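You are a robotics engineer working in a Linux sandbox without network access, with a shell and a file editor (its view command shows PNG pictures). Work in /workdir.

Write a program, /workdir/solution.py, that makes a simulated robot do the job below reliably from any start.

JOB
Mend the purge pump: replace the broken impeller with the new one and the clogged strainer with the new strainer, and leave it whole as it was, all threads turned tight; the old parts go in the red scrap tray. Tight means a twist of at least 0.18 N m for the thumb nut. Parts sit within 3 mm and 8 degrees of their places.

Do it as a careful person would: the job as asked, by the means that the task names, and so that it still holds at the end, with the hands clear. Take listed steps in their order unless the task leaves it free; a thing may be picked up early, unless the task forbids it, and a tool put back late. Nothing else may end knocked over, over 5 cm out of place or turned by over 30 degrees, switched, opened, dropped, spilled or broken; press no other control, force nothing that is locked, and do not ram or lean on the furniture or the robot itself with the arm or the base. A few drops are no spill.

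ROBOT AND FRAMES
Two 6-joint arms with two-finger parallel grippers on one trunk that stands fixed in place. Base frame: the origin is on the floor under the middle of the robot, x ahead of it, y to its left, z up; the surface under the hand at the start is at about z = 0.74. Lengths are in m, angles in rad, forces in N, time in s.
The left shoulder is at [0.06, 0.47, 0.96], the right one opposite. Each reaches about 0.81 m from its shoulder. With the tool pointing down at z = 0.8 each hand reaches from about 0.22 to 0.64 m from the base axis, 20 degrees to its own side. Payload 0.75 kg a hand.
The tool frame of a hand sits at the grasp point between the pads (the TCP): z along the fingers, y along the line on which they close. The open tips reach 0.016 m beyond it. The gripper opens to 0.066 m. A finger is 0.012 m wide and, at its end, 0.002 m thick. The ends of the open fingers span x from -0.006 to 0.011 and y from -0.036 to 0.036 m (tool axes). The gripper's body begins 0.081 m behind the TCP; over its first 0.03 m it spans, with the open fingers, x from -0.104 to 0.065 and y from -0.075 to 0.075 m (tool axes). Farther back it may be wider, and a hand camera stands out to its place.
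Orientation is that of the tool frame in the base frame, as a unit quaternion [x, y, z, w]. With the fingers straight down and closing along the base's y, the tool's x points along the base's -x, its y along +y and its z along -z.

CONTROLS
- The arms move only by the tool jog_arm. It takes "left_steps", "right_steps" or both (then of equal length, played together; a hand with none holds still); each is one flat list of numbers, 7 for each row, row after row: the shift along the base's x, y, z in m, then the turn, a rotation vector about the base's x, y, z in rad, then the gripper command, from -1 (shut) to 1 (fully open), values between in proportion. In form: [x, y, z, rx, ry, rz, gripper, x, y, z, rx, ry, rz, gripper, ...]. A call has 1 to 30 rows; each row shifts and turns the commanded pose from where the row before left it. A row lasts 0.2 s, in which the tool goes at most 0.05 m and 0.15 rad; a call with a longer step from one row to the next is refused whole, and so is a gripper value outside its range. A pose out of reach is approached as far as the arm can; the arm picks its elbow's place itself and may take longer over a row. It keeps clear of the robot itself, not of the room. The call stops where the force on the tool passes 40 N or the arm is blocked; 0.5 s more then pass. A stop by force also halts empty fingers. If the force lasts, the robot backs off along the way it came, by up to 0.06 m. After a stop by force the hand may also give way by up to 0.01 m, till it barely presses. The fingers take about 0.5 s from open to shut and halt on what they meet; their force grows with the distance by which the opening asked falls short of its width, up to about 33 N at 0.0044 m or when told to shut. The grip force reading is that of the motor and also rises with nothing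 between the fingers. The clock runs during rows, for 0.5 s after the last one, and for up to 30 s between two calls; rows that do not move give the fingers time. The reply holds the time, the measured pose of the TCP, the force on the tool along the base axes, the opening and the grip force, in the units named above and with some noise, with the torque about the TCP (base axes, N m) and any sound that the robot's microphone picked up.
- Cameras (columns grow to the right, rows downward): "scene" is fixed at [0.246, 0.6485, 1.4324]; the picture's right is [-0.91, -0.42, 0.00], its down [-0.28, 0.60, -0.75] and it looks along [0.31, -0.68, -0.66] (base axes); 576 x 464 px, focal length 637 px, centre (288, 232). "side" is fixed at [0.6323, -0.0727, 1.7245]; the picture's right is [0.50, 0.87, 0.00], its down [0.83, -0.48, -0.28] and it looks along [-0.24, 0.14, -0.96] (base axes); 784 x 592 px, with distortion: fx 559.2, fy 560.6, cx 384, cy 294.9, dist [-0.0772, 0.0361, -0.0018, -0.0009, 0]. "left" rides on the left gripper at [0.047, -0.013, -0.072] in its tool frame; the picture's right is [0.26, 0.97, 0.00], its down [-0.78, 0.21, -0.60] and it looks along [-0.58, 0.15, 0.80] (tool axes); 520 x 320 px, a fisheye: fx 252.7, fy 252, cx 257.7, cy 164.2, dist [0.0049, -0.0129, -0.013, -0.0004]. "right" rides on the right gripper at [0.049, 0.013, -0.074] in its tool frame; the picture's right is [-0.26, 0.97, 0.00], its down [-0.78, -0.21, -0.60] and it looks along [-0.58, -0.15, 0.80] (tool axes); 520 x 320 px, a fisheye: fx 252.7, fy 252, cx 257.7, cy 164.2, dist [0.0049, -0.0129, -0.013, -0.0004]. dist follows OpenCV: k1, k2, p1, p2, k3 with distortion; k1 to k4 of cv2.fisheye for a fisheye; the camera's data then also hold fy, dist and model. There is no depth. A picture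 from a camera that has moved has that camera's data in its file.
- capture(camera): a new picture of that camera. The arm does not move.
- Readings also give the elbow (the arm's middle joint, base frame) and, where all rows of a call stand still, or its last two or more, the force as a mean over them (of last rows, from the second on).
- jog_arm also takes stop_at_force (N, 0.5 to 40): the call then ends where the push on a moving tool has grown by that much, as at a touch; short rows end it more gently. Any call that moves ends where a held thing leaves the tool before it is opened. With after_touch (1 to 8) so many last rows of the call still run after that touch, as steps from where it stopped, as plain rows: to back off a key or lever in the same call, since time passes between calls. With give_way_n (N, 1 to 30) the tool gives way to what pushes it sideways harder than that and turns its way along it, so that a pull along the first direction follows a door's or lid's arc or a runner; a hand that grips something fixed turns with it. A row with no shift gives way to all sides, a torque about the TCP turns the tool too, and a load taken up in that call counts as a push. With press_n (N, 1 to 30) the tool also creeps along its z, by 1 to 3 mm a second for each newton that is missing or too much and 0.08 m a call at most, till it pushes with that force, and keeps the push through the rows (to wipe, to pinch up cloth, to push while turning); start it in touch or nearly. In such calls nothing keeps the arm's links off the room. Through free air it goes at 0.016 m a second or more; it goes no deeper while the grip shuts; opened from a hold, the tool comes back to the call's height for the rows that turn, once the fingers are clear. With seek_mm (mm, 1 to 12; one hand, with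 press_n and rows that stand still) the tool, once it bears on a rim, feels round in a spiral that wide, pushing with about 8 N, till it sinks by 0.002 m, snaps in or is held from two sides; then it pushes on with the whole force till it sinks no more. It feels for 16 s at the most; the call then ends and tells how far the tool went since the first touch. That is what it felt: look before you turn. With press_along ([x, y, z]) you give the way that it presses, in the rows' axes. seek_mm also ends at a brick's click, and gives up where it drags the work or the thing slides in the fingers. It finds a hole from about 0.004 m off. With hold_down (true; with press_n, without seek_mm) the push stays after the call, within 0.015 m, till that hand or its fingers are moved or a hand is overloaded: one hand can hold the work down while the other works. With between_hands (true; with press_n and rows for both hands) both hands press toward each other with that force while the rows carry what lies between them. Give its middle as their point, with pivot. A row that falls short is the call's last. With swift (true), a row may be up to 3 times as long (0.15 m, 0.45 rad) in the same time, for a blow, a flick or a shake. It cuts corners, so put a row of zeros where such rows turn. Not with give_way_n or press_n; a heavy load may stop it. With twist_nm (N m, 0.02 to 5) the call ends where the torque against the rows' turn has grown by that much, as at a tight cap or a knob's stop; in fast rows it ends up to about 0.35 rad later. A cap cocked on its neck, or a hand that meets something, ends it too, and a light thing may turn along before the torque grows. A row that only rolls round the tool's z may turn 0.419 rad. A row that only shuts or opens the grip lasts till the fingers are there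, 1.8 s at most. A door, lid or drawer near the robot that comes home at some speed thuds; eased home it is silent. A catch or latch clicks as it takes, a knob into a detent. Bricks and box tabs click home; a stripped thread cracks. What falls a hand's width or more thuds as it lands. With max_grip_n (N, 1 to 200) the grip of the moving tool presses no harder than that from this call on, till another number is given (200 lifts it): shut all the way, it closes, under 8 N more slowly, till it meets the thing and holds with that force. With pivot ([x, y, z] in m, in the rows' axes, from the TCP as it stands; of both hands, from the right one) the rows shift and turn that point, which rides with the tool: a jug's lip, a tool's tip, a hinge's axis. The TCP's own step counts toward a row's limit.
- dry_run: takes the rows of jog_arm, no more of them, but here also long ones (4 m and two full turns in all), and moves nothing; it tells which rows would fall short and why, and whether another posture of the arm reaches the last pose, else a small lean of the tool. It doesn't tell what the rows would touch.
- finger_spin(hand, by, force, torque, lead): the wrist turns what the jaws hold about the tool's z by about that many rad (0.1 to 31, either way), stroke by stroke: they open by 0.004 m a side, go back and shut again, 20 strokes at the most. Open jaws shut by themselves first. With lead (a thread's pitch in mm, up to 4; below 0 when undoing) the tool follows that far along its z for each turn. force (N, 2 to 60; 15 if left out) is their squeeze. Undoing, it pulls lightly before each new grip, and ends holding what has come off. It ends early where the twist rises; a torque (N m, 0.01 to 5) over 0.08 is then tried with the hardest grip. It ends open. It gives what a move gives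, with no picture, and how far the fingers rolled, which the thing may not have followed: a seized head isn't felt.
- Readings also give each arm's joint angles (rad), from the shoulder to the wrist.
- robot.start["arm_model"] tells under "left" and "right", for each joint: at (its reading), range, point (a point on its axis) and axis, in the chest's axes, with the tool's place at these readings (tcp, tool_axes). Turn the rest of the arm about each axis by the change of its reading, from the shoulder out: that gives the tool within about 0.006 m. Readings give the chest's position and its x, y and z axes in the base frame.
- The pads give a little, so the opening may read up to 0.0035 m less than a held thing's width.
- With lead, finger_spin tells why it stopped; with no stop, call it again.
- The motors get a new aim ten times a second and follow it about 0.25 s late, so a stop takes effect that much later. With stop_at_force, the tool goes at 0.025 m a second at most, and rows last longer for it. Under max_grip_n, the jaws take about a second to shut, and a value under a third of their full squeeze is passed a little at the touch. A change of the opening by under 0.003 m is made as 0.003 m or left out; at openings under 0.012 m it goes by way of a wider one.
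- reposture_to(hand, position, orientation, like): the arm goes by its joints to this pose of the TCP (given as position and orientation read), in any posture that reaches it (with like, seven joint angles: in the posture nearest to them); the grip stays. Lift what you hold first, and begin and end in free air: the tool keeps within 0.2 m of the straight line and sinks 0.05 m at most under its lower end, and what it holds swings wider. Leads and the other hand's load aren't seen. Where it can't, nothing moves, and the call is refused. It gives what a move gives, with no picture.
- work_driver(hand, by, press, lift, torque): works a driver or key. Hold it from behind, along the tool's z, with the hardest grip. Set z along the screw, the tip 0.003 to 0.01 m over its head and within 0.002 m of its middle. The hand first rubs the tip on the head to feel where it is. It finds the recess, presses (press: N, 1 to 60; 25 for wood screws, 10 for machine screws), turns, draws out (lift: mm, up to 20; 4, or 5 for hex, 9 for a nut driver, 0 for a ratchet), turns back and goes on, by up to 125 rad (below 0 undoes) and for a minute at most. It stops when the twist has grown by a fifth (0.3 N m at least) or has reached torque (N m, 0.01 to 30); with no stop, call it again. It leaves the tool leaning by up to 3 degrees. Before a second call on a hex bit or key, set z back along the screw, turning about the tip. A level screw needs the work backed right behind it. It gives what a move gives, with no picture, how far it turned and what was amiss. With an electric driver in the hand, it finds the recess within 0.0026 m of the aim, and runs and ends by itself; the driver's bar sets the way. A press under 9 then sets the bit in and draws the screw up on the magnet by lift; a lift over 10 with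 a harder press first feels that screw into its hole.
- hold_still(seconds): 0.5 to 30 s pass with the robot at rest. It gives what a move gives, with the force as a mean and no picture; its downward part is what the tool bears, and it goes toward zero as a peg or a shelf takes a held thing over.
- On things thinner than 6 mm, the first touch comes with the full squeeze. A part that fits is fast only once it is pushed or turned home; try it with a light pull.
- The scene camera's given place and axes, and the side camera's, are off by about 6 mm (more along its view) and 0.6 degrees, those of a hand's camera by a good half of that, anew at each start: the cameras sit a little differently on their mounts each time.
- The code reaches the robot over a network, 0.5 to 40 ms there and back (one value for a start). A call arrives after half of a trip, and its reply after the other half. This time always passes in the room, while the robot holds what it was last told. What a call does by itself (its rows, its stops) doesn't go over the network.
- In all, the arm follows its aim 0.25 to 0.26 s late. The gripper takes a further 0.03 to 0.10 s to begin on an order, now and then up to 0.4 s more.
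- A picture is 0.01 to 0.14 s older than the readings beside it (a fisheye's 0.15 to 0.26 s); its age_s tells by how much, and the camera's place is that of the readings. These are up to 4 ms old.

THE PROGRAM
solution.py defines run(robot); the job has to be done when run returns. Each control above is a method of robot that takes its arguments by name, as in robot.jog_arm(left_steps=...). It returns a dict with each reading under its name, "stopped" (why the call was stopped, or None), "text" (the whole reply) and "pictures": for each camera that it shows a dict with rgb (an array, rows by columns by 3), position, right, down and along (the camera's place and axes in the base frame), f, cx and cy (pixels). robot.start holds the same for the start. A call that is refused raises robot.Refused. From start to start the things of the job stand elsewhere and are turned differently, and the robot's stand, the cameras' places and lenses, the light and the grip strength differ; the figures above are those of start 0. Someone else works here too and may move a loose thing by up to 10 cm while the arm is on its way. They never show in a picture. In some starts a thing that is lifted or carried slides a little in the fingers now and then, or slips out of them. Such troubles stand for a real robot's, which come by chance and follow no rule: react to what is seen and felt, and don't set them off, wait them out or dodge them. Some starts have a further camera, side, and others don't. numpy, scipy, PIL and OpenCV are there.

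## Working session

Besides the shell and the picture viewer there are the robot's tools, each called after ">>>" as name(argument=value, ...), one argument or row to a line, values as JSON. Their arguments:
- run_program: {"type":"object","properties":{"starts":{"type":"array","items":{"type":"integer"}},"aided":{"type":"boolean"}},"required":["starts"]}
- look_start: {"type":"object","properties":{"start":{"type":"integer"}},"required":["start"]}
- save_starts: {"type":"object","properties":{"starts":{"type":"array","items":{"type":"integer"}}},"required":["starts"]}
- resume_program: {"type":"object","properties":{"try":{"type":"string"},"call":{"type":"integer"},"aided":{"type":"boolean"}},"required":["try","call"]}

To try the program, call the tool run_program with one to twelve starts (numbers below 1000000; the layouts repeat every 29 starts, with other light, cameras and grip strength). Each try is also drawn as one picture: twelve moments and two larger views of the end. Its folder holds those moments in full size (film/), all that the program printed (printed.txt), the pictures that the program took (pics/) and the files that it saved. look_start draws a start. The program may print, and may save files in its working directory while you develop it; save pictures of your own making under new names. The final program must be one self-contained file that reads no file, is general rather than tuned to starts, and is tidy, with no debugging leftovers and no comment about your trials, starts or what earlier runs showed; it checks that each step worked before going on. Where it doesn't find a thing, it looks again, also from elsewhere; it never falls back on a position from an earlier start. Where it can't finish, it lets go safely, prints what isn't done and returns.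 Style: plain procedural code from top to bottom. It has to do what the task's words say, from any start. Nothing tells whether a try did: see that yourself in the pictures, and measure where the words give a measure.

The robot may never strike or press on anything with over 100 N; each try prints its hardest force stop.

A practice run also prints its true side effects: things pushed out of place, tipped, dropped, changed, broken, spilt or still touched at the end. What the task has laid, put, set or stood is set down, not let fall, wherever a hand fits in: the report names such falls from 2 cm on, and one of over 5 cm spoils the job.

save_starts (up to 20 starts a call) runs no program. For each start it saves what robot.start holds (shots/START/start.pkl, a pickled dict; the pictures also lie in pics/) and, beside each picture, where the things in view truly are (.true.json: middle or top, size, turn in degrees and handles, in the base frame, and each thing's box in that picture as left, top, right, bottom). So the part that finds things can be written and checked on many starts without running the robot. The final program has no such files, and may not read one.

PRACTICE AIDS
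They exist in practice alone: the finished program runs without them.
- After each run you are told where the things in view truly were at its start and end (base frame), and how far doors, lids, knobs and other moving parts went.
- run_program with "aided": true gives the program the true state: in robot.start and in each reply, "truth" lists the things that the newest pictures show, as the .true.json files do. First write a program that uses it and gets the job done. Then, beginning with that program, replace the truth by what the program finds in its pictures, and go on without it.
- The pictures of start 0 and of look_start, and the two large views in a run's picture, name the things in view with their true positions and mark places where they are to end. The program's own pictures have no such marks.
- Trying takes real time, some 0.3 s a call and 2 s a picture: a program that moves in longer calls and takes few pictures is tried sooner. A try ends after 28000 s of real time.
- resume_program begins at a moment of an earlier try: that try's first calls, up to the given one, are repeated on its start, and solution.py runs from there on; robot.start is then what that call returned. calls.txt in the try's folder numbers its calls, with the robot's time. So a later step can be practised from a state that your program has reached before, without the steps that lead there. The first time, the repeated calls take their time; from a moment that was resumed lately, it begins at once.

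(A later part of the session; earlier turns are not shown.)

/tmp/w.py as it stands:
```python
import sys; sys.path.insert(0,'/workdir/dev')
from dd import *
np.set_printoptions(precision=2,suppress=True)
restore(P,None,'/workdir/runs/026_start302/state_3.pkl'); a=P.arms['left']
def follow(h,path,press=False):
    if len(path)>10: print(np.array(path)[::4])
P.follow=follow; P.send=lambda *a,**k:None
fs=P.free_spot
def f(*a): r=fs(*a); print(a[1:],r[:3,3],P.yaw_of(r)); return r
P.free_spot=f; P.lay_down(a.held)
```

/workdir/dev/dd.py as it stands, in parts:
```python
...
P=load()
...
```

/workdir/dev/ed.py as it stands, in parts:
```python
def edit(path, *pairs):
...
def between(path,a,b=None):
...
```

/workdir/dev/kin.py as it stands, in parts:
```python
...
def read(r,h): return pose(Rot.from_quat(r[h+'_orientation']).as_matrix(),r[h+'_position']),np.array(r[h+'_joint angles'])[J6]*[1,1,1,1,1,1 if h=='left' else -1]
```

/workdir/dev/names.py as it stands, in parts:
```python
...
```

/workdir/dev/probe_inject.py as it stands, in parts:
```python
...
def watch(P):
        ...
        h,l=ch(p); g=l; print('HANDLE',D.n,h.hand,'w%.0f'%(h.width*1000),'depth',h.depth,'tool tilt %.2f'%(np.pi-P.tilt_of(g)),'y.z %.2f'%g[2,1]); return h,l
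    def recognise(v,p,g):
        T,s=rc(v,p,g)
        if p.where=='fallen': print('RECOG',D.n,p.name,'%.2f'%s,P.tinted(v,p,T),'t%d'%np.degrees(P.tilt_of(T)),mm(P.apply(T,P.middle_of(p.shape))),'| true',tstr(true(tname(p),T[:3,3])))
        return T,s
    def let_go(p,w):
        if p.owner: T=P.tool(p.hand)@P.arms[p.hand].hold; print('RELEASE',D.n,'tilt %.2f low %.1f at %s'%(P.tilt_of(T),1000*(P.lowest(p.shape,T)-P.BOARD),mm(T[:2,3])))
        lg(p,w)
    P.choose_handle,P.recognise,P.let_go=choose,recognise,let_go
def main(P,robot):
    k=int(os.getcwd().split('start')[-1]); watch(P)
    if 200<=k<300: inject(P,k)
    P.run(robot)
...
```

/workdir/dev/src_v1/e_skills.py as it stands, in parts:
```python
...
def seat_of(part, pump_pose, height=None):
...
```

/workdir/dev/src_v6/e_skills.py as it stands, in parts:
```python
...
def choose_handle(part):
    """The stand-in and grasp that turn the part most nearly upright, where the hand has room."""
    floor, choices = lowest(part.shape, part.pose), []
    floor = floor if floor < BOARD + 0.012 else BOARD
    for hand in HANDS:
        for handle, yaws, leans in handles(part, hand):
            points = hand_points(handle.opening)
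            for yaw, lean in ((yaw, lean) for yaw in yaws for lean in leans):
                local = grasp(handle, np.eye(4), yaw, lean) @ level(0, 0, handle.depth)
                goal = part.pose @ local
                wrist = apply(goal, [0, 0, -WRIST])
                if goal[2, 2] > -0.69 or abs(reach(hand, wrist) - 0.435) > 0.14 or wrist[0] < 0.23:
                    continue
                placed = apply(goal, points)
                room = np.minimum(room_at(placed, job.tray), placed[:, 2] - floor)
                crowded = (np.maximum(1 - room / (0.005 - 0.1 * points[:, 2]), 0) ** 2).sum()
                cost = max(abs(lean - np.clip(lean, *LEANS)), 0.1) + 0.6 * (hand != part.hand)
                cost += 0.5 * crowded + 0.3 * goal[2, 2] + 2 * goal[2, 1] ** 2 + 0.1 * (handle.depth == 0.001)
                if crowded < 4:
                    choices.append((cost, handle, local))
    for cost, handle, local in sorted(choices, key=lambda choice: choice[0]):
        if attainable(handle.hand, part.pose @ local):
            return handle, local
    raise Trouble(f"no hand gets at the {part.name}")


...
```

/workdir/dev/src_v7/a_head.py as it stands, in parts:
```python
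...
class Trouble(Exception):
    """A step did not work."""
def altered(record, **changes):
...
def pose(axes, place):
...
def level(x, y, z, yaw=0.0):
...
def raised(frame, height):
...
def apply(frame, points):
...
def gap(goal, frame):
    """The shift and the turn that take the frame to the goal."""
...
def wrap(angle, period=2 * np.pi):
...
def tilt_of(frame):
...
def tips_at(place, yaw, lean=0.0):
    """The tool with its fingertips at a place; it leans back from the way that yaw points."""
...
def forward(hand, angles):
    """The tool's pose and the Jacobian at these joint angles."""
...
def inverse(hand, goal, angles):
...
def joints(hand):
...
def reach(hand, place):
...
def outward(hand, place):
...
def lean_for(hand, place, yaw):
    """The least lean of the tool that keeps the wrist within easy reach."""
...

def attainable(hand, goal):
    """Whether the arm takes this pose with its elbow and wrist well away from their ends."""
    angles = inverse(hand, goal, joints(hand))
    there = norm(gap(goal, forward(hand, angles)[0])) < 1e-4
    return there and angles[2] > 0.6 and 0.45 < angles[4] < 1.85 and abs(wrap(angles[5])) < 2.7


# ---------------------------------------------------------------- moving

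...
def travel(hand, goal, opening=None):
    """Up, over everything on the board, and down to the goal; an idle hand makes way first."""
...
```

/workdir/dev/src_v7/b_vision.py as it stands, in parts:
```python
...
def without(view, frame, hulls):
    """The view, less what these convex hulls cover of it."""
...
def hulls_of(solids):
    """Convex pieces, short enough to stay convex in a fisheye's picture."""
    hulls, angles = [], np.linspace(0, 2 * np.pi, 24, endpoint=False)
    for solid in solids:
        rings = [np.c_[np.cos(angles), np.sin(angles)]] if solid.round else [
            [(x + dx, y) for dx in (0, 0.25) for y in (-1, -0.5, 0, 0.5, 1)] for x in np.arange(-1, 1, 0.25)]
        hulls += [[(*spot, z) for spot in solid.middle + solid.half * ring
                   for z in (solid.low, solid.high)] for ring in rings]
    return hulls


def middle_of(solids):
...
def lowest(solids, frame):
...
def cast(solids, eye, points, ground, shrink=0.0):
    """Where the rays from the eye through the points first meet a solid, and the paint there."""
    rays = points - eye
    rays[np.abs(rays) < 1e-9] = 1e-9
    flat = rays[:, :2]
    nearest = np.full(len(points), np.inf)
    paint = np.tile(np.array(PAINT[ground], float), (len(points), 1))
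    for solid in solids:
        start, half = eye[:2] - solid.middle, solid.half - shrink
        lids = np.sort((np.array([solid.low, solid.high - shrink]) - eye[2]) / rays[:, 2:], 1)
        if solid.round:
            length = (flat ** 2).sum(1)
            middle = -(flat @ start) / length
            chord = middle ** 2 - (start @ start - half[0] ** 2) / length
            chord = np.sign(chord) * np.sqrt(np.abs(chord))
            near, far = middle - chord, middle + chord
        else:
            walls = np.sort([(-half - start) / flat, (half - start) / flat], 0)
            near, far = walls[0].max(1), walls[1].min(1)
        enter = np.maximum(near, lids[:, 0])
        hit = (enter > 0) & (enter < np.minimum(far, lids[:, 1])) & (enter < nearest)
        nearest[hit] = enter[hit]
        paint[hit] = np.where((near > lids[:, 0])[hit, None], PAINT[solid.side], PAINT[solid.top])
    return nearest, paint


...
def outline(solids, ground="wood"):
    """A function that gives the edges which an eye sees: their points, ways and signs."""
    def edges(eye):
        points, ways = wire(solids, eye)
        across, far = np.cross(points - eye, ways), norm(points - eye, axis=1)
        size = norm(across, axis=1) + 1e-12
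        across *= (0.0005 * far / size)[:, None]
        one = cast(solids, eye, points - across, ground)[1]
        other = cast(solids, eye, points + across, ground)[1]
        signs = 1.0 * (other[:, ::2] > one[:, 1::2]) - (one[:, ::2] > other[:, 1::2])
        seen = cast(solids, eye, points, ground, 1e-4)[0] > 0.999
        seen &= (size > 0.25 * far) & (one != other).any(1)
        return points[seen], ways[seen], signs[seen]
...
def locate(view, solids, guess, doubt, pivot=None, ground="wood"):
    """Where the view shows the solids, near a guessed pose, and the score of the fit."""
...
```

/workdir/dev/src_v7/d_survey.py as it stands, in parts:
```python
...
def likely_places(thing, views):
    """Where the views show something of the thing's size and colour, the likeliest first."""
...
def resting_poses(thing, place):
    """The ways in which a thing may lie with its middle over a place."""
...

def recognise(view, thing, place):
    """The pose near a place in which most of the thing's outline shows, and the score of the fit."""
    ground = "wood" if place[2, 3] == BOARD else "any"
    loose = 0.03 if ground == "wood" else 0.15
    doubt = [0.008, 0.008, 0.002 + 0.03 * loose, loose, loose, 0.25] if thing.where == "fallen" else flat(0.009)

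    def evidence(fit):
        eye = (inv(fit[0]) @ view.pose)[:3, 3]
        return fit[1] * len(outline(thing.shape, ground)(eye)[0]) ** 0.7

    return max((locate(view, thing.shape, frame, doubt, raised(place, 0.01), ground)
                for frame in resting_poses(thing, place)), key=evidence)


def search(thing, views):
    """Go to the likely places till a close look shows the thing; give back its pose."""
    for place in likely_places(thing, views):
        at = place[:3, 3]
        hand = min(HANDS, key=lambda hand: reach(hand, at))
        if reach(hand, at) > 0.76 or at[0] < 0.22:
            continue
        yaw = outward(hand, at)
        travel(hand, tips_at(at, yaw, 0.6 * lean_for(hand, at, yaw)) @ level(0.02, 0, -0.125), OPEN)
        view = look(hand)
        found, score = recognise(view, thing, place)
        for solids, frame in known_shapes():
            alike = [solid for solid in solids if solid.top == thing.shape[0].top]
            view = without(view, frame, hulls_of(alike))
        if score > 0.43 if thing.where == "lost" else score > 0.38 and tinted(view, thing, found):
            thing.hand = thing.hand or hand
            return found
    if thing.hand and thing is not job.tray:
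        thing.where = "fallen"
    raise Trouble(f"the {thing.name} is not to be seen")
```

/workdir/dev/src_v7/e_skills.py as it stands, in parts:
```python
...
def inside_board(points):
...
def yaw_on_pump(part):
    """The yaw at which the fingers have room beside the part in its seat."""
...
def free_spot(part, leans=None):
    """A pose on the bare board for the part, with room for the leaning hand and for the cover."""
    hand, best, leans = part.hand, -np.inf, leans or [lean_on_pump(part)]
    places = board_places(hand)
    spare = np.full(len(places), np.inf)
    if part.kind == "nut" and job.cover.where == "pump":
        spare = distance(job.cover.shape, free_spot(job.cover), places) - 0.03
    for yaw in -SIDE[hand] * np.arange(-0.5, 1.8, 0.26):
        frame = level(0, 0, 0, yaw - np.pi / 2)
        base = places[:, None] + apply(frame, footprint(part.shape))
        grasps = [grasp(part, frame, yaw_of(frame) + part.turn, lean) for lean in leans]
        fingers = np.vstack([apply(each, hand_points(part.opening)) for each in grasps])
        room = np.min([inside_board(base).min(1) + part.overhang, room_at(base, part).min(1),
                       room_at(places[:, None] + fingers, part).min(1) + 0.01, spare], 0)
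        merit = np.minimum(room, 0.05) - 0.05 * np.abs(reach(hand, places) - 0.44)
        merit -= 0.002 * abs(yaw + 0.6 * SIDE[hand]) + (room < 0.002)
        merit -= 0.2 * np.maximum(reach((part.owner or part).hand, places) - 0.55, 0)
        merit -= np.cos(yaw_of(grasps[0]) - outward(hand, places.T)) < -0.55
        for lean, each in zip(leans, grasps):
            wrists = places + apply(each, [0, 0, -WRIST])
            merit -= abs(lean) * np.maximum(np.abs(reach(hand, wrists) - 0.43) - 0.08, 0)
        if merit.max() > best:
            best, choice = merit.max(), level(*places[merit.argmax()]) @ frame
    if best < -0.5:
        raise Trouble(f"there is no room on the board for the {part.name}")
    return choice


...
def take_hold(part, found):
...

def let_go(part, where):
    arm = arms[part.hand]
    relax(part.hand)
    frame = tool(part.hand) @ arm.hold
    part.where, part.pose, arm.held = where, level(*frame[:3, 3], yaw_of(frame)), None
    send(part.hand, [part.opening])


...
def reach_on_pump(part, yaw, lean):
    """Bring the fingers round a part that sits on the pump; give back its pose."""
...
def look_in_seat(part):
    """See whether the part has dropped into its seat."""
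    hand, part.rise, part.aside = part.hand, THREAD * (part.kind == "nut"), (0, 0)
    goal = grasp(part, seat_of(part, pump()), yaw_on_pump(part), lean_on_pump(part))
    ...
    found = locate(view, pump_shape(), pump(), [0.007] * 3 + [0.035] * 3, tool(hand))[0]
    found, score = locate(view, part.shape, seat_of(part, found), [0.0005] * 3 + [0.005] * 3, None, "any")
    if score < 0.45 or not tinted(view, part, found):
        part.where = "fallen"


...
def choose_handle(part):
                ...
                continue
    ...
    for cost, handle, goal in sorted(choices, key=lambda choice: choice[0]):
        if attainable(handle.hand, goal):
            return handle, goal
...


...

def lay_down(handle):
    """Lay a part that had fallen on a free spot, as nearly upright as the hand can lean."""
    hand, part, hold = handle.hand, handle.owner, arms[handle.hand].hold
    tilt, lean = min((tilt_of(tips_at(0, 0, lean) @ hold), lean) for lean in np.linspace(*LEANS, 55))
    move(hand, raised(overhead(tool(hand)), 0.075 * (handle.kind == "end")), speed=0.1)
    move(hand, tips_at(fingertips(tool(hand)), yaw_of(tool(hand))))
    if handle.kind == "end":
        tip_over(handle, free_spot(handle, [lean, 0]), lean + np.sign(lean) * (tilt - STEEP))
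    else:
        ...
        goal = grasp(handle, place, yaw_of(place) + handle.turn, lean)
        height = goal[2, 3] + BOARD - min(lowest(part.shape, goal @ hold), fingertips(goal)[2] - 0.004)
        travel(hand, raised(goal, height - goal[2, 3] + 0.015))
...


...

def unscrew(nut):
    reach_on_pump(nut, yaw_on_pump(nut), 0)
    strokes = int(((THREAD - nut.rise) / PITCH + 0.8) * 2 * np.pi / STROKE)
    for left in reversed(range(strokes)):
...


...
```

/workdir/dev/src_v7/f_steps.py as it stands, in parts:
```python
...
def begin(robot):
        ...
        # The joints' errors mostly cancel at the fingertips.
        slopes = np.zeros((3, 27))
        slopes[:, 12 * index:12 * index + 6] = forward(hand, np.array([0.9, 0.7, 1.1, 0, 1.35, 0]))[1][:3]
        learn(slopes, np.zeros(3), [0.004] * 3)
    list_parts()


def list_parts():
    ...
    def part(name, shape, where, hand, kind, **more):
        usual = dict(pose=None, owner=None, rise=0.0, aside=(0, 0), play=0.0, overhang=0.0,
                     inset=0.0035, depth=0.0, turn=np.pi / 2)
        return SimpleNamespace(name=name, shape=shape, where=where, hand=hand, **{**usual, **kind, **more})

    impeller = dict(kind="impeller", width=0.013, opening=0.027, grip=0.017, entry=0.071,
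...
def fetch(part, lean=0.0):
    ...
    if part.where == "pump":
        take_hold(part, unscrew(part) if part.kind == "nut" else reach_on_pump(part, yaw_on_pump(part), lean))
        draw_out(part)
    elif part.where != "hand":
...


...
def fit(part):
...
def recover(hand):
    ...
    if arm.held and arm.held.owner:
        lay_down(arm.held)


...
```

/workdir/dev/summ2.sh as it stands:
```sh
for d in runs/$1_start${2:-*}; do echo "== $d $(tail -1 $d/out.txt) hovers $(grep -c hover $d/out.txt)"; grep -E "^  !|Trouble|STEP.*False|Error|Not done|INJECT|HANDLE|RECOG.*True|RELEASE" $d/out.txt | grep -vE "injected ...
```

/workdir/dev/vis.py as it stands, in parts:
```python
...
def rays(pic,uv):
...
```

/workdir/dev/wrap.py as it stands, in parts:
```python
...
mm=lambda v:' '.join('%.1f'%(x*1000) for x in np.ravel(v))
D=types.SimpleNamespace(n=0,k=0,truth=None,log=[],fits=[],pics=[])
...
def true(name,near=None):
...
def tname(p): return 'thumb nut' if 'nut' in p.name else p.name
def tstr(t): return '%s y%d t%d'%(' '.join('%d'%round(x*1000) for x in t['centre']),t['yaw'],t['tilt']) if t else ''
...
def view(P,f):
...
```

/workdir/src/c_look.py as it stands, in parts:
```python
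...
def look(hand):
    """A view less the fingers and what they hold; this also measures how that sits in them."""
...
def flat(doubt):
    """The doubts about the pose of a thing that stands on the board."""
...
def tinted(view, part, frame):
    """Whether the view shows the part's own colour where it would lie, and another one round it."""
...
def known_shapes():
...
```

```bash
cd /workdir/dev; cat > /tmp/e2.py <<'E'
import sys; sys.path.insert(0,'/workdir/dev')
from ed import *
edit('d_survey.py',(between('d_survey.py','def recognise'),'''def recognise(view, thing, place):
    """The best fit near a place for each way of lying; its evidence grows with the outline shown."""
    ground, doubt, fits, bare = "wood" if place[2, 3] == BOARD else "any", flat(0.009), [], view
    if thing.where == "fallen":
        tilt = 0.03 if ground == "wood" else 0.15
        doubt = [0.008, 0.008, 0.002 + 0.03 * tilt, tilt, tilt, 0.25]
    for solids, frame in known_shapes():
        alike = [solid for solid in solids if solid.top == thing.shape[0].top]
        bare = without(bare, frame, hulls_of(alike))
    for frame in resting_poses(thing, place):
        found, score = locate(view, thing.shape, frame, doubt, raised(place, 0.01), ground)
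        length = len(outline(thing.shape, ground)((inv(found) @ view.pose)[:3, 3])[0])
        sure = score > 0.43 if thing.where == "lost" else score > 0.38 and tinted(bare, thing, found)
        fits.append(SimpleNamespace(pose=found, score=score, sure=sure, evidence=score * length ** 0.7))
    return fits


def search(thing, views):
    """Go to the likely places till a close look shows the thing; give back its pose.
    What has fallen is looked at from two sides, since glare may hide its colour from one."""
    for place in likely_places(thing, views):
        at, looks = place[:3, 3], []
        hand = min(HANDS, key=lambda hand: reach(hand, at))
        if reach(hand, at) > 0.76 or at[0] < 0.22:
            continue
        above = tips_at(at, outward(hand, at), 0.6 * lean_for(hand, at, outward(hand, at)))
        for roll in [0] if thing.where == "lost" else [2 * (-1) ** job.rounds, 0]:
            travel(hand, above @ level(0, 0, 0, roll) @ level(0.02, 0, -0.125), OPEN)
            looks.append(recognise(look(hand), thing, place))
        fits = max(zip(*looks), key=lambda fits: sum(fit.evidence for fit in fits))
        if any(fit.sure for fit in fits) and all(fit.score > 0.33 for fit in fits):
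            thing.hand = thing.hand or hand
            return max(fits, key=lambda fit: fit.score).pose
    if thing.hand and thing is not job.tray:
        thing.where = "fallen"
    raise Trouble(f"the {thing.name} is not to be seen")


'''))
edit('e_skills.py',
('''        merit -= 0.002 * abs(yaw + 0.6 * SIDE[hand]) + (room < 0.002)
''','''        merit += 0.08 * np.minimum(inside_board(places), 0.12)
        merit -= 0.002 * abs(yaw + 0.6 * SIDE[hand]) + (room < 0.002)
'''),
('''        if merit.max() > best:
            best, choice = merit.max(), level(*places[merit.argmax()]) @ frame
''','''        place = level(*places[merit.argmax()])
        merit -= 0.1 * sum(not attainable(hand, place @ each) for each in grasps if part.owner)
        if merit.max() > best:
            best, choice = merit.max(), place @ frame
'''),
('''def lay_down(handle):
    """Lay a part that had fallen on a free spot, as nearly upright as the hand can lean."""''',
'''def lay_down(handle, leans):
    """Lay a part that had fallen on a free spot, as nearly upright as these leans allow."""'''),
('for lean in np.linspace(*LEANS, 55))','for lean in leans)'),
('''    if handle.kind == "end":
        tip_over''','''    if handle.kind == "end" and lean:
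        tip_over'''),
('min(lowest(part.shape, goal @ hold)','min(lowest(handle.shape, goal @ hold)'),
('    lay_down(handle)\n','    lay_down(handle, np.linspace(*LEANS, 55))\n'))
edit('f_steps.py',('lay_down(arm.held)','lay_down(arm.held, [0])'))
E
python3 /tmp/e2.py; sed -i 's/P.lay_down(a.held)/P.lay_down(a.held,np.linspace(*P.LEANS,55))/' /tmp/w.py; python3 /tmp/w.py | head -20; cat rec.py
```

```text
() [0.38 0.27 0.75] -2.1107963267948966
([np.float64(0.75), 0],) [0.46 0.21 0.75] -2.6307963267948966
[[ 0.28  0.37  1.59  0.08  1.13 -1.31]
 [ 0.31  0.27  1.84  0.51  0.77 -1.48]
 [ 0.39  0.24  2.03  1.11  0.5  -1.61]
 [ 0.39  0.53  2.06  1.75  0.45 -2.32]]
[[ 0.27  0.41  1.54 -0.    1.2  -1.27]
 [ 0.27  0.44  1.54 -0.    1.18 -1.27]
 [ 0.27  0.48  1.54 -0.    1.17 -1.27]
 [ 0.27  0.51  1.54 -0.    1.15 -1.27]
 [ 0.27  0.55  1.54 -0.    1.13 -1.27]
 [ 0.27  0.58  1.54 -0.    1.11 -1.27]
 [ 0.27  0.62  1.54 -0.    1.08 -1.27]
 [ 0.27  0.65  1.54 -0.    1.05 -1.27]
 [ 0.27  0.68  1.54 -0.    1.02 -1.27]]
[[ 0.27  0.41  1.54 -0.    1.2  -1.27]
 [ 0.27  0.44  1.54 -0.    1.18 -1.27]
 [ 0.27  0.48  1.54 -0.    1.17 -1.27]
 [ 0.27  0.51  1.54 -0.    1.15 -1.27]
 [ 0.27  0.55  1.54 -0.    1.13 -1.27]
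from dd import *
RESTS=dict(nut=(0,.82,np.pi/2,np.pi),strainer=(0,.8,np.pi/2),impeller=(0,.5,2.27),cover=(0,-2.27,2.27,np.pi))
def prep(d):
    p=d.part; p.where='fallen'; p.rests=RESTS[p.kind]
    for q in P.job.parts:
        if q.kind=='nut': q.shape=P.NUT
        if q.kind=='impeller': q.shape=P.impeller_shape(q.shape[0].top,q.shape[0].side)
    for q in P.job.parts+[P.job.tray]: q.owner=None; q.depth=0.; q.turn=np.pi/2
    P.job.cover.shape=P.shifted(P.COVER,-P.job.cover.seat[0],0,0); P.job.tray.shape=P.TRAY; return p
if __name__=='__main__':
  S=[]; sp=P.pick_out
  def spot(*a): g,s=sp(*a); S.append((s,g,a[1].high)); return g,s
  P.pick_out=spot; out={}
  for d in drops(sys.argv[1]):
    if not d.near: continue
    p=prep(d); S.clear(); t=time.time(); L=P.likely_places(p,d.far); out[sys.argv[1][:3]+d.id]=L; h0=P.PATCHES[p.name][0].high
    print('%-5s %-16s t%-3d z%d'%(d.id,d.name,d.truth['tilt'],d.c[2]*1000),' '.join('%.2f@%d%s'%(s,round((h-h0)*1000),'*%d'%(e*1000) if (e:=np.linalg.norm(g[:2,3]-d.c[:2]))<.03 else '') for s,g,h in sorted(S,key=lambda x:-x[0])[:5]),'%.0fs'%(time.time()-t))
  pickle.dump(out,open(f'/tmp/places{sys.argv[1][:3]}.pkl','wb'))
```

```bash
cd /workdir/dev; cat > /tmp/e3.py <<'E'
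import sys; sys.path.insert(0,'/workdir/dev')
from ed import *
edit('a_head.py',(between('a_head.py','def attainable','# ---------------------------------------------------------------- moving'),'''def leeway(hand, goal):
    """How far elbow and wrist are from awkward angles in this pose; below zero it is a bad one."""
    angles = wrap(inverse(hand, goal, joints(hand)))
    elbow, twist, bend, roll = angles[2:]
    if norm(gap(goal, forward(hand, angles)[0])) > 1e-4:
        return -1
    return min(elbow - 0.6, 0.3 * (1.5 - abs(twist)), bend - 0.45, 1.85 - bend, 2.7 - abs(roll))


'''))
edit('e_skills.py',('merit -= 0.1 * sum(not attainable(hand, place @ each) for each in grasps if part.owner)','merit += sum(0.2 * min(leeway(hand, place @ each), 0.1) for each in grasps if part.owner)'),
('if attainable(handle.hand, goal):','if leeway(handle.hand, goal) > 0:'))
s=open('/workdir/dev/probe_inject.py').read()
a=s.index('    def recognise'); b=s.index('    def let_go')
s=s[:a]+'''    def recognise(v,p,g):
        F=rc(v,p,g); f=max(F,key=lambda f:f.evidence); T=f.pose
        if p.where=='fallen': print('RECOG',D.n,p.name,'%.2f'%f.score,f.sure,'t%d'%np.degrees(P.tilt_of(T)),mm(P.apply(T,P.middle_of(p.shape))),'| true',tstr(true(tname(p),T[:3,3])))
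        return F
    se=P.search
    def search(p,V):
        T=se(p,V)
        if p.where=='fallen': print('FOUND',D.n,p.name,'t%d'%np.degrees(P.tilt_of(T)),mm(P.apply(T,P.middle_of(p.shape))),'| true',tstr(true(tname(p),T[:3,3])))
        return T
    P.search=search
'''+s[b:]
open('/workdir/dev/probe_inject.py','w').write(s)
E
python3 /tmp/e3.py; python3 /tmp/w.py | head -8; sed -i 's/RECOG.\*True/FOUND/' summ2.sh; ls /tmp/*.pkl; (timeout 550 python3 rec3.py 023 > /tmp/r23.txt 2>&1 &) ; timeout 550 python3 rec3.py 024 > /tmp/r24.txt 2>&1; sleep 5; grep -c handle /tmp/r23.txt /tmp/r24.txt; grep -B1 -E "TROUBLE|Error" /tmp/r23.txt /tmp/r24.txt | cut -c1-200
```

```text
() [0.38 0.27 0.75] -2.1107963267948966
([np.float64(0.75), 0],) [0.49 0.21 0.75] 3.13238898038469
[[ 0.27  0.4   1.55  0.11  1.16 -1.35]
 [ 0.26  0.44  1.61  0.61  1.04 -1.66]
 [ 0.27  0.54  1.65  0.92  0.98 -1.89]]
[[ 0.27  0.41  1.54 -0.    1.2  -1.27]
 [ 0.27  0.44  1.54 -0.    1.18 -1.27]
 [ 0.27  0.48  1.54 -0.    1.17 -1.27]
/tmp/cases.pkl
/tmp/cols.pkl
/tmp/ims023.pkl
/tmp/ims024.pkl
/tmp/places023.pkl
/tmp/places024.pkl
/tmp/poses023.pkl
/tmp/poses024.pkl
/tmp/r23.txt:0
/tmp/r24.txt:24
```

```bash
cd /workdir/dev; sleep 60; grep -c handle /tmp/r23.txt; grep -B1 -E "TROUBLE|Error" /tmp/r23.txt | cut -c1-200; grep -h J5 /tmp/r23.txt /tmp/r24.txt | awk '{print $2,$4,$6,$10}' | tr '\n' ';'; python3 names.py
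```

```text
27
5.3   cover            t130 at 253.0 64.0 z763 in pump [  -4. -131.] tray 247 left 0.45
TROUBLE no hand gets at the cover
--
7.3   cover            t180 at 295.0 -30.0 z760 in pump [  67. -101.] tray 159 left 0.55
TROUBLE no hand gets at the cover
0.68..1.48 1.01 2.37 2.8;0.86..1.38 0.04 0.80 1.3;0.87..1.68 1.16 2.37 3.6;0.53..1.38 1.18 2.30 3.2;0.77..1.38 1.14 2.22 2.3;1.08..1.41 0.05 1.72 0.0;0.89..1.88 1.13 2.44 3.7;0.94..1.41 1.06 2.22 0.3;0.86..1.39 0.06 1.98 1.2;0.99..1.91 0.95 2.35 2.1;0.86..1.55 0.14 1.76 0.1;0.55..1.46 1.10 2.54 1.1;0.87..2.10 0.95 2.28 3.6;0.80..1.54 0.03 1.44 0.0;0.79..1.36 0.84 2.36 0.0;0.95..1.73 0.98 2.39 2.4;0.58..1.35 0.12 1.21 0.5;0.52..1.35 1.12 2.99 1.7;0.78..1.99 1.25 2.26 0.6;0.57..1.60 1.19 2.31 1.4;0.87..1.71 1.03 2.47 3.1;0.56..1.37 1.14 2.60 1.2;0.83..1.63 0.40 2.41 0.0;0.75..1.37 1.20 2.31 1.2;0.76..1.33 1.18 2.30 0.2;0.47..1.36 1.12 2.32 3.0;0.72..1.48 0.04 0.56 0.0;1.17..1.60 0.58 0.82 0.7;0.89..1.56 1.13 2.36 2.4;1.06..1.57 0.32 2.29 0.9;0.90..1.38 0.04 0.29 2.0;1.13..1.59 0.29 2.25 11.0;1.02..1.39 0.05 0.20 2.0;1.06..1.59 0.26 2.55 0.5;0.97..1.61 1.05 2.27 0.0;1.10..1.61 0.25 2.29 0.9;0.59..1.61 0.67 1.33 1.6;1.13..1.51 0.12 0.99 0.8;0.74..1.44 0.04 0.25 0.5;0.74..1.44 0.04 0.25 0.5;0.85..1.58 0.46 1.86 2.8;0.60..1.60 0.30 1.17 1.0;0.91..1.38 0.04 0.39 0.0;0.91..1.38 0.04 0.39 0.7;0.91..1.34 0.03 0.23 1.6;0.79..1.61 0.91 2.18 0.0;0.98..1.60 0.11 0.68 0.8;1.08..1.39 0.02 2.36 2.1;1.02..1.39 0.02 0.22 1.9;0.84..1.39 0.02 2.35 0.0;0.68..1.39 1.07 2.36 2.5;unused {'run'}
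cast undefined set() unused set() shadows {'flat'}
outline undefined set() unused set() shadows {'other'}
locate undefined set() unused set() shadows {'fit'}
calibrate undefined set() unused {'eye'} shadows {'fit'}
search undefined set() unused set() shadows {'fit'}
[(510, 109), (1340, 106), (1591, 106), (1602, 107), (1684, 110)]
```

```bash
cd /workdir/dev; cat > /tmp/e4.py <<'E'
import sys; sys.path.insert(0,'/workdir/dev')
from ed import *
edit('b_vision.py',('''    hulls, angles = [], np.linspace(0, 2 * np.pi, 24, endpoint=False)
    for solid in solids:
        rings = [np.c_[np.cos(angles), np.sin(angles)]] if solid.round else [
            [(x + dx, y) for dx in (0, 0.25) for y in (-1, -0.5, 0, 0.5, 1)] for x in np.arange(-1, 1, 0.25)]
''','''    hulls, angles = [], np.linspace(0, 2 * np.pi, 24, endpoint=False)
    strips = [list(product((x, x + 0.25), (-1, -0.5, 0, 0.5, 1))) for x in np.arange(-1, 1, 0.25)]
    for solid in solids:
        rings = [np.c_[np.cos(angles), np.sin(angles)]] if solid.round else strips
'''),
('''    flat = rays[:, :2]
''','''    runs = rays[:, :2]
'''),('length = (flat ** 2).sum(1)','length = (runs ** 2).sum(1)'),('-(flat @ start)','-(runs @ start)'),
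('[(-half - start) / flat, (half - start) / flat]','[(-half - start) / runs, (half - start) / runs]'),
('''        one = cast(solids, eye, points - across, ground)[1]
        other = cast(solids, eye, points + across, ground)[1]
        signs = 1.0 * (other[:, ::2] > one[:, 1::2]) - (one[:, ::2] > other[:, 1::2])
''','''        before = cast(solids, eye, points - across, ground)[1]
        after = cast(solids, eye, points + across, ground)[1]
        signs = 1.0 * (after[:, ::2] > before[:, 1::2]) - (before[:, ::2] > after[:, 1::2])
'''),('(one != other).any(1)','(before != after).any(1)'))
edit('e_skills.py',('''    found, score = locate(view, part.shape, seat_of(part, found), [0.0005] * 3 + [0.005] * 3, None, "any")
''','''    doubt = [0.0005] * 3 + [0.005] * 3
    found, score = locate(view, part.shape, seat_of(part, found), doubt, ground="any")
'''))
edit('f_steps.py',('''        slopes = np.zeros((3, 27))
        slopes[:, 12 * index:12 * index + 6] = forward(hand, np.array([0.9, 0.7, 1.1, 0, 1.35, 0]))[1][:3]
''','''        slopes, at_work = np.zeros((3, 27)), np.array([0.9, 0.7, 1.1, 0, 1.35, 0])
        slopes[:, 12 * index:12 * index + 6] = forward(hand, at_work)[1][:3]
'''),
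('''        usual = dict(pose=None, owner=None, rise=0.0, aside=(0, 0), play=0.0, overhang=0.0,
                     inset=0.0035, depth=0.0, turn=np.pi / 2)
        return SimpleNamespace(name=name, shape=shape, where=where, hand=hand, **{**usual, **kind, **more})
''','''        usual = SimpleNamespace(pose=None, owner=None, rise=0.0, aside=(0, 0), play=0.0,
                                overhang=0.0, inset=0.0035, depth=0.0, turn=np.pi / 2)
        return altered(usual, name=name, shape=shape, where=where, hand=hand, **kind, **more)
'''),
('''        take_hold(part, unscrew(part) if part.kind == "nut" else reach_on_pump(part, yaw_on_pump(part), lean))
''','''        found = reach_on_pump(part, yaw_on_pump(part), lean * (part.kind != "nut"))
        take_hold(part, unscrew(part) if part.kind == "nut" else found)
'''.replace(' * (part.kind != "nut")','')))
edit('e_skills.py',('''def unscrew(nut):
    reach_on_pump(nut, yaw_on_pump(nut), 0)
''','''def unscrew(nut):
    """Turn the nut between the fingers off its thread; give back its pose."""
'''))
E
python3 /tmp/e4.py; python3 names.py; cp probe_tumble.py ../solution.py
```

```text
unused {'run'}
locate undefined set() unused set() shadows {'fit'}
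calibrate undefined set() unused {'eye'} shadows {'fit'}
search undefined set() unused set() shadows {'fit'}
[]
```

>>> run_program(
  starts=[301,302,304,305,307,308,310],
  aided=true,
)

```text
start 301: the program ran to its end; ended at 1020 s after 529 calls; force stops 0; side effects: pp cover on the floor; picture: runs/027_start301/film.png
truly, at the start (base frame, m): purge pump body middle [0.407, -0.001, 0.793], turned -71.0 degrees; new impeller middle [0.562, 0.057, 0.762], turned 26.0 degrees; new strainer middle [0.394, 0.179, 0.763], turned -108.0 degrees; pump cover middle [0.407, -0.001, 0.826], turned -71.0 degrees; thumb nut middle [0.386, 0.062, 0.832], turned -71.0 degrees; thumb nut middle [0.428, -0.063, 0.832], turned -71.0 degrees; red scrap tray top [0.499, -0.256, 0.753], turned -90.0 degrees; purge pump parts board middle [0.431, -0.02, 0.744], turned -90.0 degrees; red scrap tray middle [0.499, -0.256, 0.761], turned -90.0 degrees; red long-sleeved top middle [0.5, 0.398, 0.768], its own corners (two of the hem, then the upper outer ends) [[0.513, 0.314, 0.744], [0.469, 0.323, 0.741], [0.427, 0.402, 0.755], [0.498, 0.458, 0.755]], the middle of its top edge [0.419, 0.419, 0.753], 15% lying open; folded teal t-shirt middle [0.373, -0.458, 0.771], turned -89.0 degrees; folded teal t-shirt middle [0.366, -0.453, 0.75], turned -91.0 degrees
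truly, at the end (base frame, m): purge pump body middle [0.407, 0.001, 0.793], turned -70.0 degrees; new impeller middle [0.563, 0.057, 0.762], turned 26.0 degrees; new strainer middle [0.395, 0.179, 0.763], turned -108.0 degrees; pump cover middle [0.301, -0.13, 0.011], turned -21.0 degrees; thumb nut middle [0.474, 0.175, 0.758], turned -167.0 degrees; thumb nut middle [0.49, -0.137, 0.758], turned -158.0 degrees; broken impeller middle [0.399, 0.021, 0.816], turned -70.0 degrees; clogged strainer middle [0.417, -0.027, 0.817], turned -70.0 degrees; red scrap tray top [0.5, -0.256, 0.753], turned -90.0 degrees; red long-sleeved top middle [0.501, 0.399, 0.765], its own corners (two of the hem, then the upper outer ends) [[0.513, 0.314, 0.743], [0.469, 0.322, 0.741], [0.43, 0.402, 0.75], [0.5, 0.459, 0.753]], the middle of its top edge [0.42, 0.42, 0.747], 16% lying open; folded teal t-shirt middle [0.373, -0.458, 0.771], turned -89.0 degrees; folded teal t-shirt middle [0.366, -0.453, 0.75], turned -91.0 degrees; red scrap tray middle [0.5, -0.256, 0.761], turned -90.0 degrees; yellow t-shirt middle [0.593, -0.445, 0.769], its own corners (two of the hem, then the upper outer ends) [[0.642, -0.465, 0.742], [0.576, -0.46, 0.741], [0.508, -0.465, 0.741], [0.659, -0.407, 0.741]], the middle of its top edge [0.539, -0.43, 0.762], 20% lying open; purge pump parts board middle [0.431, -0.02, 0.744], turned -90.0 degrees

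start 302: the program ran to its end; ended at 1138 s after 606 calls; force stops 0; side effects: none; picture: runs/027_start302/film.png
truly, at the start (base frame, m): purge pump body middle [0.424, 0.036, 0.793], turned -46.0 degrees; new impeller middle [0.51, 0.279, 0.762], turned 0.0 degrees; new strainer middle [0.293, 0.079, 0.763], turned -176.0 degrees; pump cover middle [0.424, 0.036, 0.826], turned -46.0 degrees; thumb nut middle [0.378, 0.083, 0.832], turned -46.0 degrees; thumb nut middle [0.47, -0.011, 0.832], turned -46.0 degrees; red scrap tray top [0.45, -0.155, 0.753], turned -90.0 degrees; red scrap tray middle [0.45, -0.155, 0.761], turned -90.0 degrees; purge pump parts board middle [0.38, 0.08, 0.744], turned -90.0 degrees; folded teal t-shirt middle [0.323, -0.358, 0.771], turned -89.0 degrees; folded teal t-shirt middle [0.317, -0.353, 0.75], turned -91.0 degrees; yellow t-shirt middle [0.543, -0.345, 0.769], its own corners (two of the hem, then the upper outer ends) [[0.592, -0.365, 0.742], [0.526, -0.36, 0.741], [0.458, -0.365, 0.741], [0.609, -0.307, 0.741]], the middle of its top edge [0.489, -0.33, 0.762], 20% lying open
truly, at the end (base frame, m): purge pump body middle [0.394, 0.028, 0.793], turned -84.0 degrees; new impeller middle [0.524, 0.297, 0.762], turned 3.0 degrees; new strainer middle [0.295, 0.078, 0.763], turned -176.0 degrees; pump cover middle [0.384, 0.254, 0.76], turned -120.0 degrees; thumb nut middle [0.473, 0.197, 0.758], turned -79.0 degrees; thumb nut middle [0.302, -0.134, 0.758], turned -97.0 degrees; broken impeller middle [0.391, 0.05, 0.816], turned -84.0 degrees; clogged strainer middle [0.397, 0.0, 0.817], turned -84.0 degrees; red scrap tray top [0.451, -0.156, 0.753], turned -90.0 degrees; purge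 pump parts board middle [0.381, 0.079, 0.744], turned -90.0 degrees; folded teal t-shirt middle [0.323, -0.358, 0.771], turned -89.0 degrees; red long-sleeved top middle [0.45, 0.498, 0.768], its own corners (two of the hem, then the upper outer ends) [[0.463, 0.414, 0.744], [0.419, 0.423, 0.741], [0.377, 0.502, 0.755], [0.448, 0.558, 0.755]], the middle of its top edge [0.369, 0.519, 0.753], 15% lying open; folded teal t-shirt middle [0.317, -0.353, 0.75], turned -91.0 degrees; yellow t-shirt middle [0.543, -0.345, 0.769], its own corners (two of the hem, then the upper outer ends) [[0.592, -0.365, 0.742], [0.526, -0.36, 0.741], [0.458, -0.365, 0.741], [0.609, -0.307, 0.741]], the middle of its top edge [0.489, -0.33, 0.762], 20% lying open; red scrap tray middle [0.451, -0.156, 0.761], turned -90.0 degrees; purge pump leaflet middle [0.79, 0.139, 0.873], turned -98.0 degrees

start 304: the program ran to its end; ended at 1200 s after 574 calls; force stops 0; side effects: none; picture: runs/027_start304/film.png
truly, at the start (base frame, m): purge pump body middle [0.375, 0.033, 0.793], turned -89.0 degrees; new impeller middle [0.5, 0.053, 0.762], turned 20.0 degrees; new strainer middle [0.359, 0.212, 0.763], turned 86.0 degrees; pump cover middle [0.375, 0.033, 0.826], turned -89.0 degrees; thumb nut middle [0.374, 0.099, 0.832], turned -89.0 degrees; thumb nut middle [0.376, -0.033, 0.832], turned -89.0 degrees; red scrap tray top [0.503, -0.154, 0.753], turned -89.0 degrees; red scrap tray middle [0.503, -0.154, 0.761], turned -89.0 degrees; purge pump parts board middle [0.431, 0.08, 0.744], turned -89.0 degrees; folded teal t-shirt middle [0.373, -0.358, 0.771], turned -89.0 degrees; folded teal t-shirt middle [0.367, -0.353, 0.75], turned -91.0 degrees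; yellow t-shirt middle [0.593, -0.345, 0.769], its own corners (two of the hem, then the upper outer ends) [[0.642, -0.365, 0.742], [0.576, -0.36, 0.741], [0.508, -0.365, 0.741], [0.659, -0.307, 0.741]], the middle of its top edge [0.539, -0.33, 0.762], 20% lying open
truly, at the end (base frame, m): purge pump body middle [0.375, 0.034, 0.793], turned -87.0 degrees; new impeller middle [0.506, 0.051, 0.762], turned 19.0 degrees; new strainer middle [0.36, 0.211, 0.763], turned 86.0 degrees; pump cover middle [0.488, 0.033, 0.777], turned -95.0 degrees; thumb nut middle [0.358, 0.297, 0.758], turned 105.0 degrees; thumb nut middle [0.36, -0.156, 0.758], turned -39.0 degrees; broken impeller middle [0.374, 0.056, 0.816], turned -87.0 degrees; clogged strainer middle [0.376, 0.005, 0.817], turned -84.0 degrees; red scrap tray top [0.505, -0.155, 0.753], turned -89.0 degrees; red long-sleeved top middle [0.5, 0.498, 0.768], its own corners (two of the hem, then the upper outer ends) [[0.513, 0.414, 0.744], [0.469, 0.423, 0.741], [0.427, 0.502, 0.755], [0.498, 0.558, 0.755]], the middle of its top edge [0.419, 0.519, 0.753], 15% lying open; folded teal t-shirt middle [0.373, -0.358, 0.771], turned -89.0 degrees; folded teal t-shirt middle [0.367, -0.353, 0.75], turned -91.0 degrees; yellow t-shirt middle [0.593, -0.345, 0.769], its own corners (two of the hem, then the upper outer ends) [[0.642, -0.365, 0.742], [0.576, -0.36, 0.741], [0.508, -0.365, 0.741], [0.659, -0.307, 0.741]], the middle of its top edge [0.539, -0.33, 0.762], 20% lying open; purge pump parts board middle [0.432, 0.079, 0.744], turned -89.0 degrees; red scrap tray middle [0.505, -0.155, 0.761], turned -89.0 degrees

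start 305: the program ran to its end; ended at 985 s after 537 calls; force stops 0; side effects: none; picture: runs/027_start305/film.png
truly, at the start (base frame, m): purge pump body middle [0.445, -0.005, 0.793], turned -81.0 degrees; new impeller middle [0.586, 0.155, 0.762], turned 8.0 degrees; new strainer middle [0.362, 0.158, 0.763], turned 98.0 degrees; pump cover middle [0.445, -0.005, 0.826], turned -81.0 degrees; thumb nut middle [0.435, 0.061, 0.832], turned -81.0 degrees; thumb nut middle [0.455, -0.07, 0.832], turned -81.0 degrees; red scrap tray top [0.55, -0.255, 0.753], turned -90.0 degrees; purge pump parts board middle [0.48, -0.02, 0.744], turned -90.0 degrees; red scrap tray middle [0.55, -0.255, 0.761], turned -90.0 degrees; folded teal t-shirt middle [0.423, -0.458, 0.771], turned -89.0 degrees
truly, at the end (base frame, m): purge pump body middle [0.415, -0.012, 0.793], turned -80.0 degrees; new impeller middle [0.587, 0.154, 0.762], turned 8.0 degrees; new strainer middle [0.363, 0.157, 0.763], turned 98.0 degrees; pump cover middle [0.541, 0.017, 0.76], turned -79.0 degrees; thumb nut middle [0.439, 0.176, 0.758], turned -155.0 degrees; thumb nut middle [0.499, -0.154, 0.758], turned 19.0 degrees; broken impeller middle [0.411, 0.009, 0.816], turned -80.0 degrees; clogged strainer middle [0.42, -0.041, 0.817], turned -79.0 degrees; red scrap tray top [0.551, -0.256, 0.753], turned -90.0 degrees; purge pump parts board middle [0.481, -0.021, 0.744], turned -90.0 degrees; folded teal t-shirt middle [0.423, -0.458, 0.771], turned -89.0 degrees; folded teal t-shirt middle [0.416, -0.453, 0.75], turned -91.0 degrees; red scrap tray middle [0.551, -0.256, 0.761], turned -90.0 degrees; purge pump leaflet middle [0.863, 0.007, 0.873], turned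 -87.0 degrees; red long-sleeved top middle [0.55, 0.398, 0.768], its own corners (two of the hem, then the upper outer ends) [[0.563, 0.314, 0.744], [0.519, 0.323, 0.741], [0.477, 0.402, 0.755], [0.548, 0.458, 0.755]], the middle of its top edge [0.469, 0.419, 0.753], 15% lying open; yellow t-shirt middle [0.643, -0.445, 0.769], its own corners (two of the hem, then the upper outer ends) [[0.692, -0.465, 0.742], [0.626, -0.46, 0.741], [0.558, -0.465, 0.741], [0.709, -0.407, 0.741]], the middle of its top edge [0.589, -0.43, 0.762], 20% lying open

start 307: the program ran to its end; ended at 952 s after 398 calls; force stops 0; side effects: none; picture: runs/027_start307/film.png
truly, at the start (base frame, m): purge pump body middle [0.446, -0.041, 0.793], turned -86.0 degrees; new impeller middle [0.469, 0.212, 0.762], turned -9.0 degrees; new strainer middle [0.405, 0.175, 0.763], turned -18.0 degrees; pump cover middle [0.446, -0.041, 0.826], turned -86.0 degrees; thumb nut middle [0.441, 0.025, 0.832], turned -86.0 degrees; thumb nut middle [0.451, -0.107, 0.832], turned -86.0 degrees; red scrap tray top [0.5, -0.255, 0.753], turned -90.0 degrees; purge pump parts board middle [0.43, -0.02, 0.744], turned -90.0 degrees; red scrap tray middle [0.5, -0.255, 0.761], turned -90.0 degrees; red long-sleeved top middle [0.5, 0.398, 0.768], its own corners (two of the hem, then the upper outer ends) [[0.513, 0.314, 0.744], [0.469, 0.323, 0.741], [0.427, 0.402, 0.755], [0.498, 0.458, 0.755]], the middle of its top edge [0.419, 0.419, 0.753], 15% lying open; folded teal t-shirt middle [0.373, -0.458, 0.771], turned -89.0 degrees; folded teal t-shirt middle [0.367, -0.452, 0.75], turned -91.0 degrees
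truly, at the end (base frame, m): purge pump body middle [0.41, -0.006, 0.793], turned -83.0 degrees; new impeller middle [0.471, 0.211, 0.762], turned -9.0 degrees; new strainer middle [0.452, 0.147, 0.763], turned -8.0 degrees; pump cover middle [0.41, -0.006, 0.826], turned -83.0 degrees; thumb nut middle [0.404, 0.176, 0.758], turned 24.0 degrees; thumb nut middle [0.418, -0.072, 0.832], turned -83.0 degrees; red scrap tray top [0.501, -0.257, 0.753], turned -90.0 degrees; yellow t-shirt middle [0.594, -0.445, 0.769], its own corners (two of the hem, then the upper outer ends) [[0.642, -0.465, 0.742], [0.576, -0.459, 0.741], [0.508, -0.465, 0.741], [0.659, -0.407, 0.741]], the middle of its top edge [0.539, -0.43, 0.762], 20% lying open; red scrap tray middle [0.501, -0.257, 0.761], turned -90.0 degrees; folded teal t-shirt middle [0.373, -0.458, 0.771], turned -89.0 degrees; folded teal t-shirt middle [0.367, -0.452, 0.75], turned -91.0 degrees; red long-sleeved top middle [0.5, 0.398, 0.768], its own corners (two of the hem, then the upper outer ends) [[0.513, 0.314, 0.744], [0.469, 0.323, 0.741], [0.427, 0.402, 0.755], [0.498, 0.458, 0.755]], the middle of its top edge [0.419, 0.419, 0.753], 15% lying open; purge pump leaflet middle [0.789, -0.041, 0.873], turned -99.0 degrees; purge pump parts board middle [0.432, -0.022, 0.744], turned -90.0 degrees

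start 308: the program ran to its end; ended at 1069 s after 563 calls; force stops 1, the hardest at 40 N; side effects: kids pile was pushed out of place; picture: runs/027_start308/film.png
truly, at the start (base frame, m): purge pump body middle [0.439, -0.06, 0.793], turned -120.0 degrees; new impeller middle [0.534, 0.21, 0.762], turned 37.0 degrees; new strainer middle [0.471, 0.106, 0.763], turned 116.0 degrees; pump cover middle [0.439, -0.06, 0.826], turned -120.0 degrees; thumb nut middle [0.472, -0.003, 0.832], turned -120.0 degrees; thumb nut middle [0.406, -0.117, 0.832], turned -120.0 degrees; red scrap tray top [0.55, -0.255, 0.753], turned -90.0 degrees; red scrap tray middle [0.55, -0.255, 0.761], turned -90.0 degrees; folded teal t-shirt middle [0.423, -0.458, 0.771], turned -89.0 degrees; purge pump parts board middle [0.48, -0.02, 0.744], turned -90.0 degrees; folded teal t-shirt middle [0.416, -0.453, 0.75], turned -91.0 degrees; yellow t-shirt middle [0.643, -0.445, 0.769], its own corners (two of the hem, then the upper outer ends) [[0.692, -0.465, 0.742], [0.626, -0.46, 0.741], [0.558, -0.465, 0.741], [0.709, -0.407, 0.741]], the middle of its top edge [0.589, -0.43, 0.762], 20% lying open
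truly, at the end (base frame, m): purge pump body middle [0.396, -0.004, 0.793], turned -110.0 degrees; new impeller middle [0.535, 0.21, 0.762], turned 37.0 degrees; new strainer middle [0.472, 0.105, 0.763], turned 116.0 degrees; pump cover middle [0.417, -0.342, 0.758], turned 103.0 degrees; thumb nut middle [0.407, 0.193, 0.758], turned -145.0 degrees; thumb nut middle [0.492, -0.126, 0.758], turned 44.0 degrees; broken impeller middle [0.404, 0.017, 0.816], turned -109.0 degrees; clogged strainer middle [0.386, -0.031, 0.817], turned -109.0 degrees; red scrap tray top [0.55, -0.256, 0.753], turned -90.0 degrees; purge pump parts board middle [0.481, -0.02, 0.744], turned -90.0 degrees; red scrap tray middle [0.55, -0.256, 0.761], turned -90.0 degrees; red long-sleeved top middle [0.55, 0.398, 0.768], its own corners (two of the hem, then the upper outer ends) [[0.563, 0.314, 0.744], [0.519, 0.323, 0.741], [0.477, 0.402, 0.755], [0.548, 0.458, 0.755]], the middle of its top edge [0.469, 0.419, 0.753], 15% lying open

start 310: the program ran to its end; ended at 1064 s after 545 calls; force stops 0; side effects: pp nut0 was dropped, not set down; pp cover was dropped, not set down; picture: runs/027_start310/film.png
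truly, at the start (base frame, m): purge pump body middle [0.461, 0.065, 0.793], turned -89.0 degrees; new impeller middle [0.518, 0.291, 0.762], turned 34.0 degrees; new strainer middle [0.441, 0.212, 0.763], turned -7.0 degrees; pump cover middle [0.461, 0.065, 0.826], turned -89.0 degrees; thumb nut middle [0.459, 0.131, 0.832], turned -89.0 degrees; thumb nut middle [0.462, -0.001, 0.832], turned -89.0 degrees; red scrap tray top [0.6, -0.205, 0.753], turned -90.0 degrees; purge pump parts board middle [0.53, 0.03, 0.744], turned -90.0 degrees; red long-sleeved top middle [0.6, 0.448, 0.768], its own corners (two of the hem, then the upper outer ends) [[0.613, 0.364, 0.744], [0.569, 0.373, 0.741], [0.527, 0.452, 0.755], [0.598, 0.508, 0.755]], the middle of its top edge [0.519, 0.469, 0.753], 15% lying open; red scrap tray middle [0.6, -0.205, 0.761], turned -90.0 degrees; folded teal t-shirt middle [0.473, -0.408, 0.771], turned -89.0 degrees; folded teal t-shirt middle [0.467, -0.403, 0.75], turned -91.0 degrees
truly, at the end (base frame, m): purge pump body middle [0.425, 0.009, 0.793], turned -90.0 degrees; new impeller middle [0.519, 0.29, 0.762], turned 34.0 degrees; new strainer middle [0.442, 0.211, 0.763], turned -7.0 degrees; pump cover middle [0.205, 0.042, 0.057], turned -89.0 degrees; thumb nut middle [0.432, 0.284, 0.758], turned -104.0 degrees; thumb nut middle [0.471, -0.186, 0.758], turned -32.0 degrees; broken impeller middle [0.425, 0.031, 0.816], turned -90.0 degrees; clogged strainer middle [0.425, -0.019, 0.817], turned -89.0 degrees; red scrap tray top [0.601, -0.206, 0.753], turned -90.0 degrees; yellow t-shirt middle [0.693, -0.395, 0.769], its own corners (two of the hem, then the upper outer ends) [[0.742, -0.415, 0.742], [0.676, -0.41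, 0.741], [0.608, -0.416, 0.741], [0.759, -0.357, 0.741]], the middle of its top edge [0.639, -0.38, 0.762], 20% lying open; red scrap tray middle [0.601, -0.206, 0.761], turned -90.0 degrees; folded teal t-shirt middle [0.473, -0.408, 0.771], turned -89.0 degrees; folded teal t-shirt middle [0.467, -0.403, 0.75], turned -91.0 degrees; red long-sleeved top middle [0.6, 0.448, 0.768], its own corners (two of the hem, then the upper outer ends) [[0.613, 0.364, 0.744], [0.569, 0.373, 0.741], [0.527, 0.452, 0.755], [0.598, 0.508, 0.755]], the middle of its top edge [0.519, 0.469, 0.753], 15% lying open; purge pump parts board middle [0.531, 0.029, 0.744], turned -90.0 degrees
```

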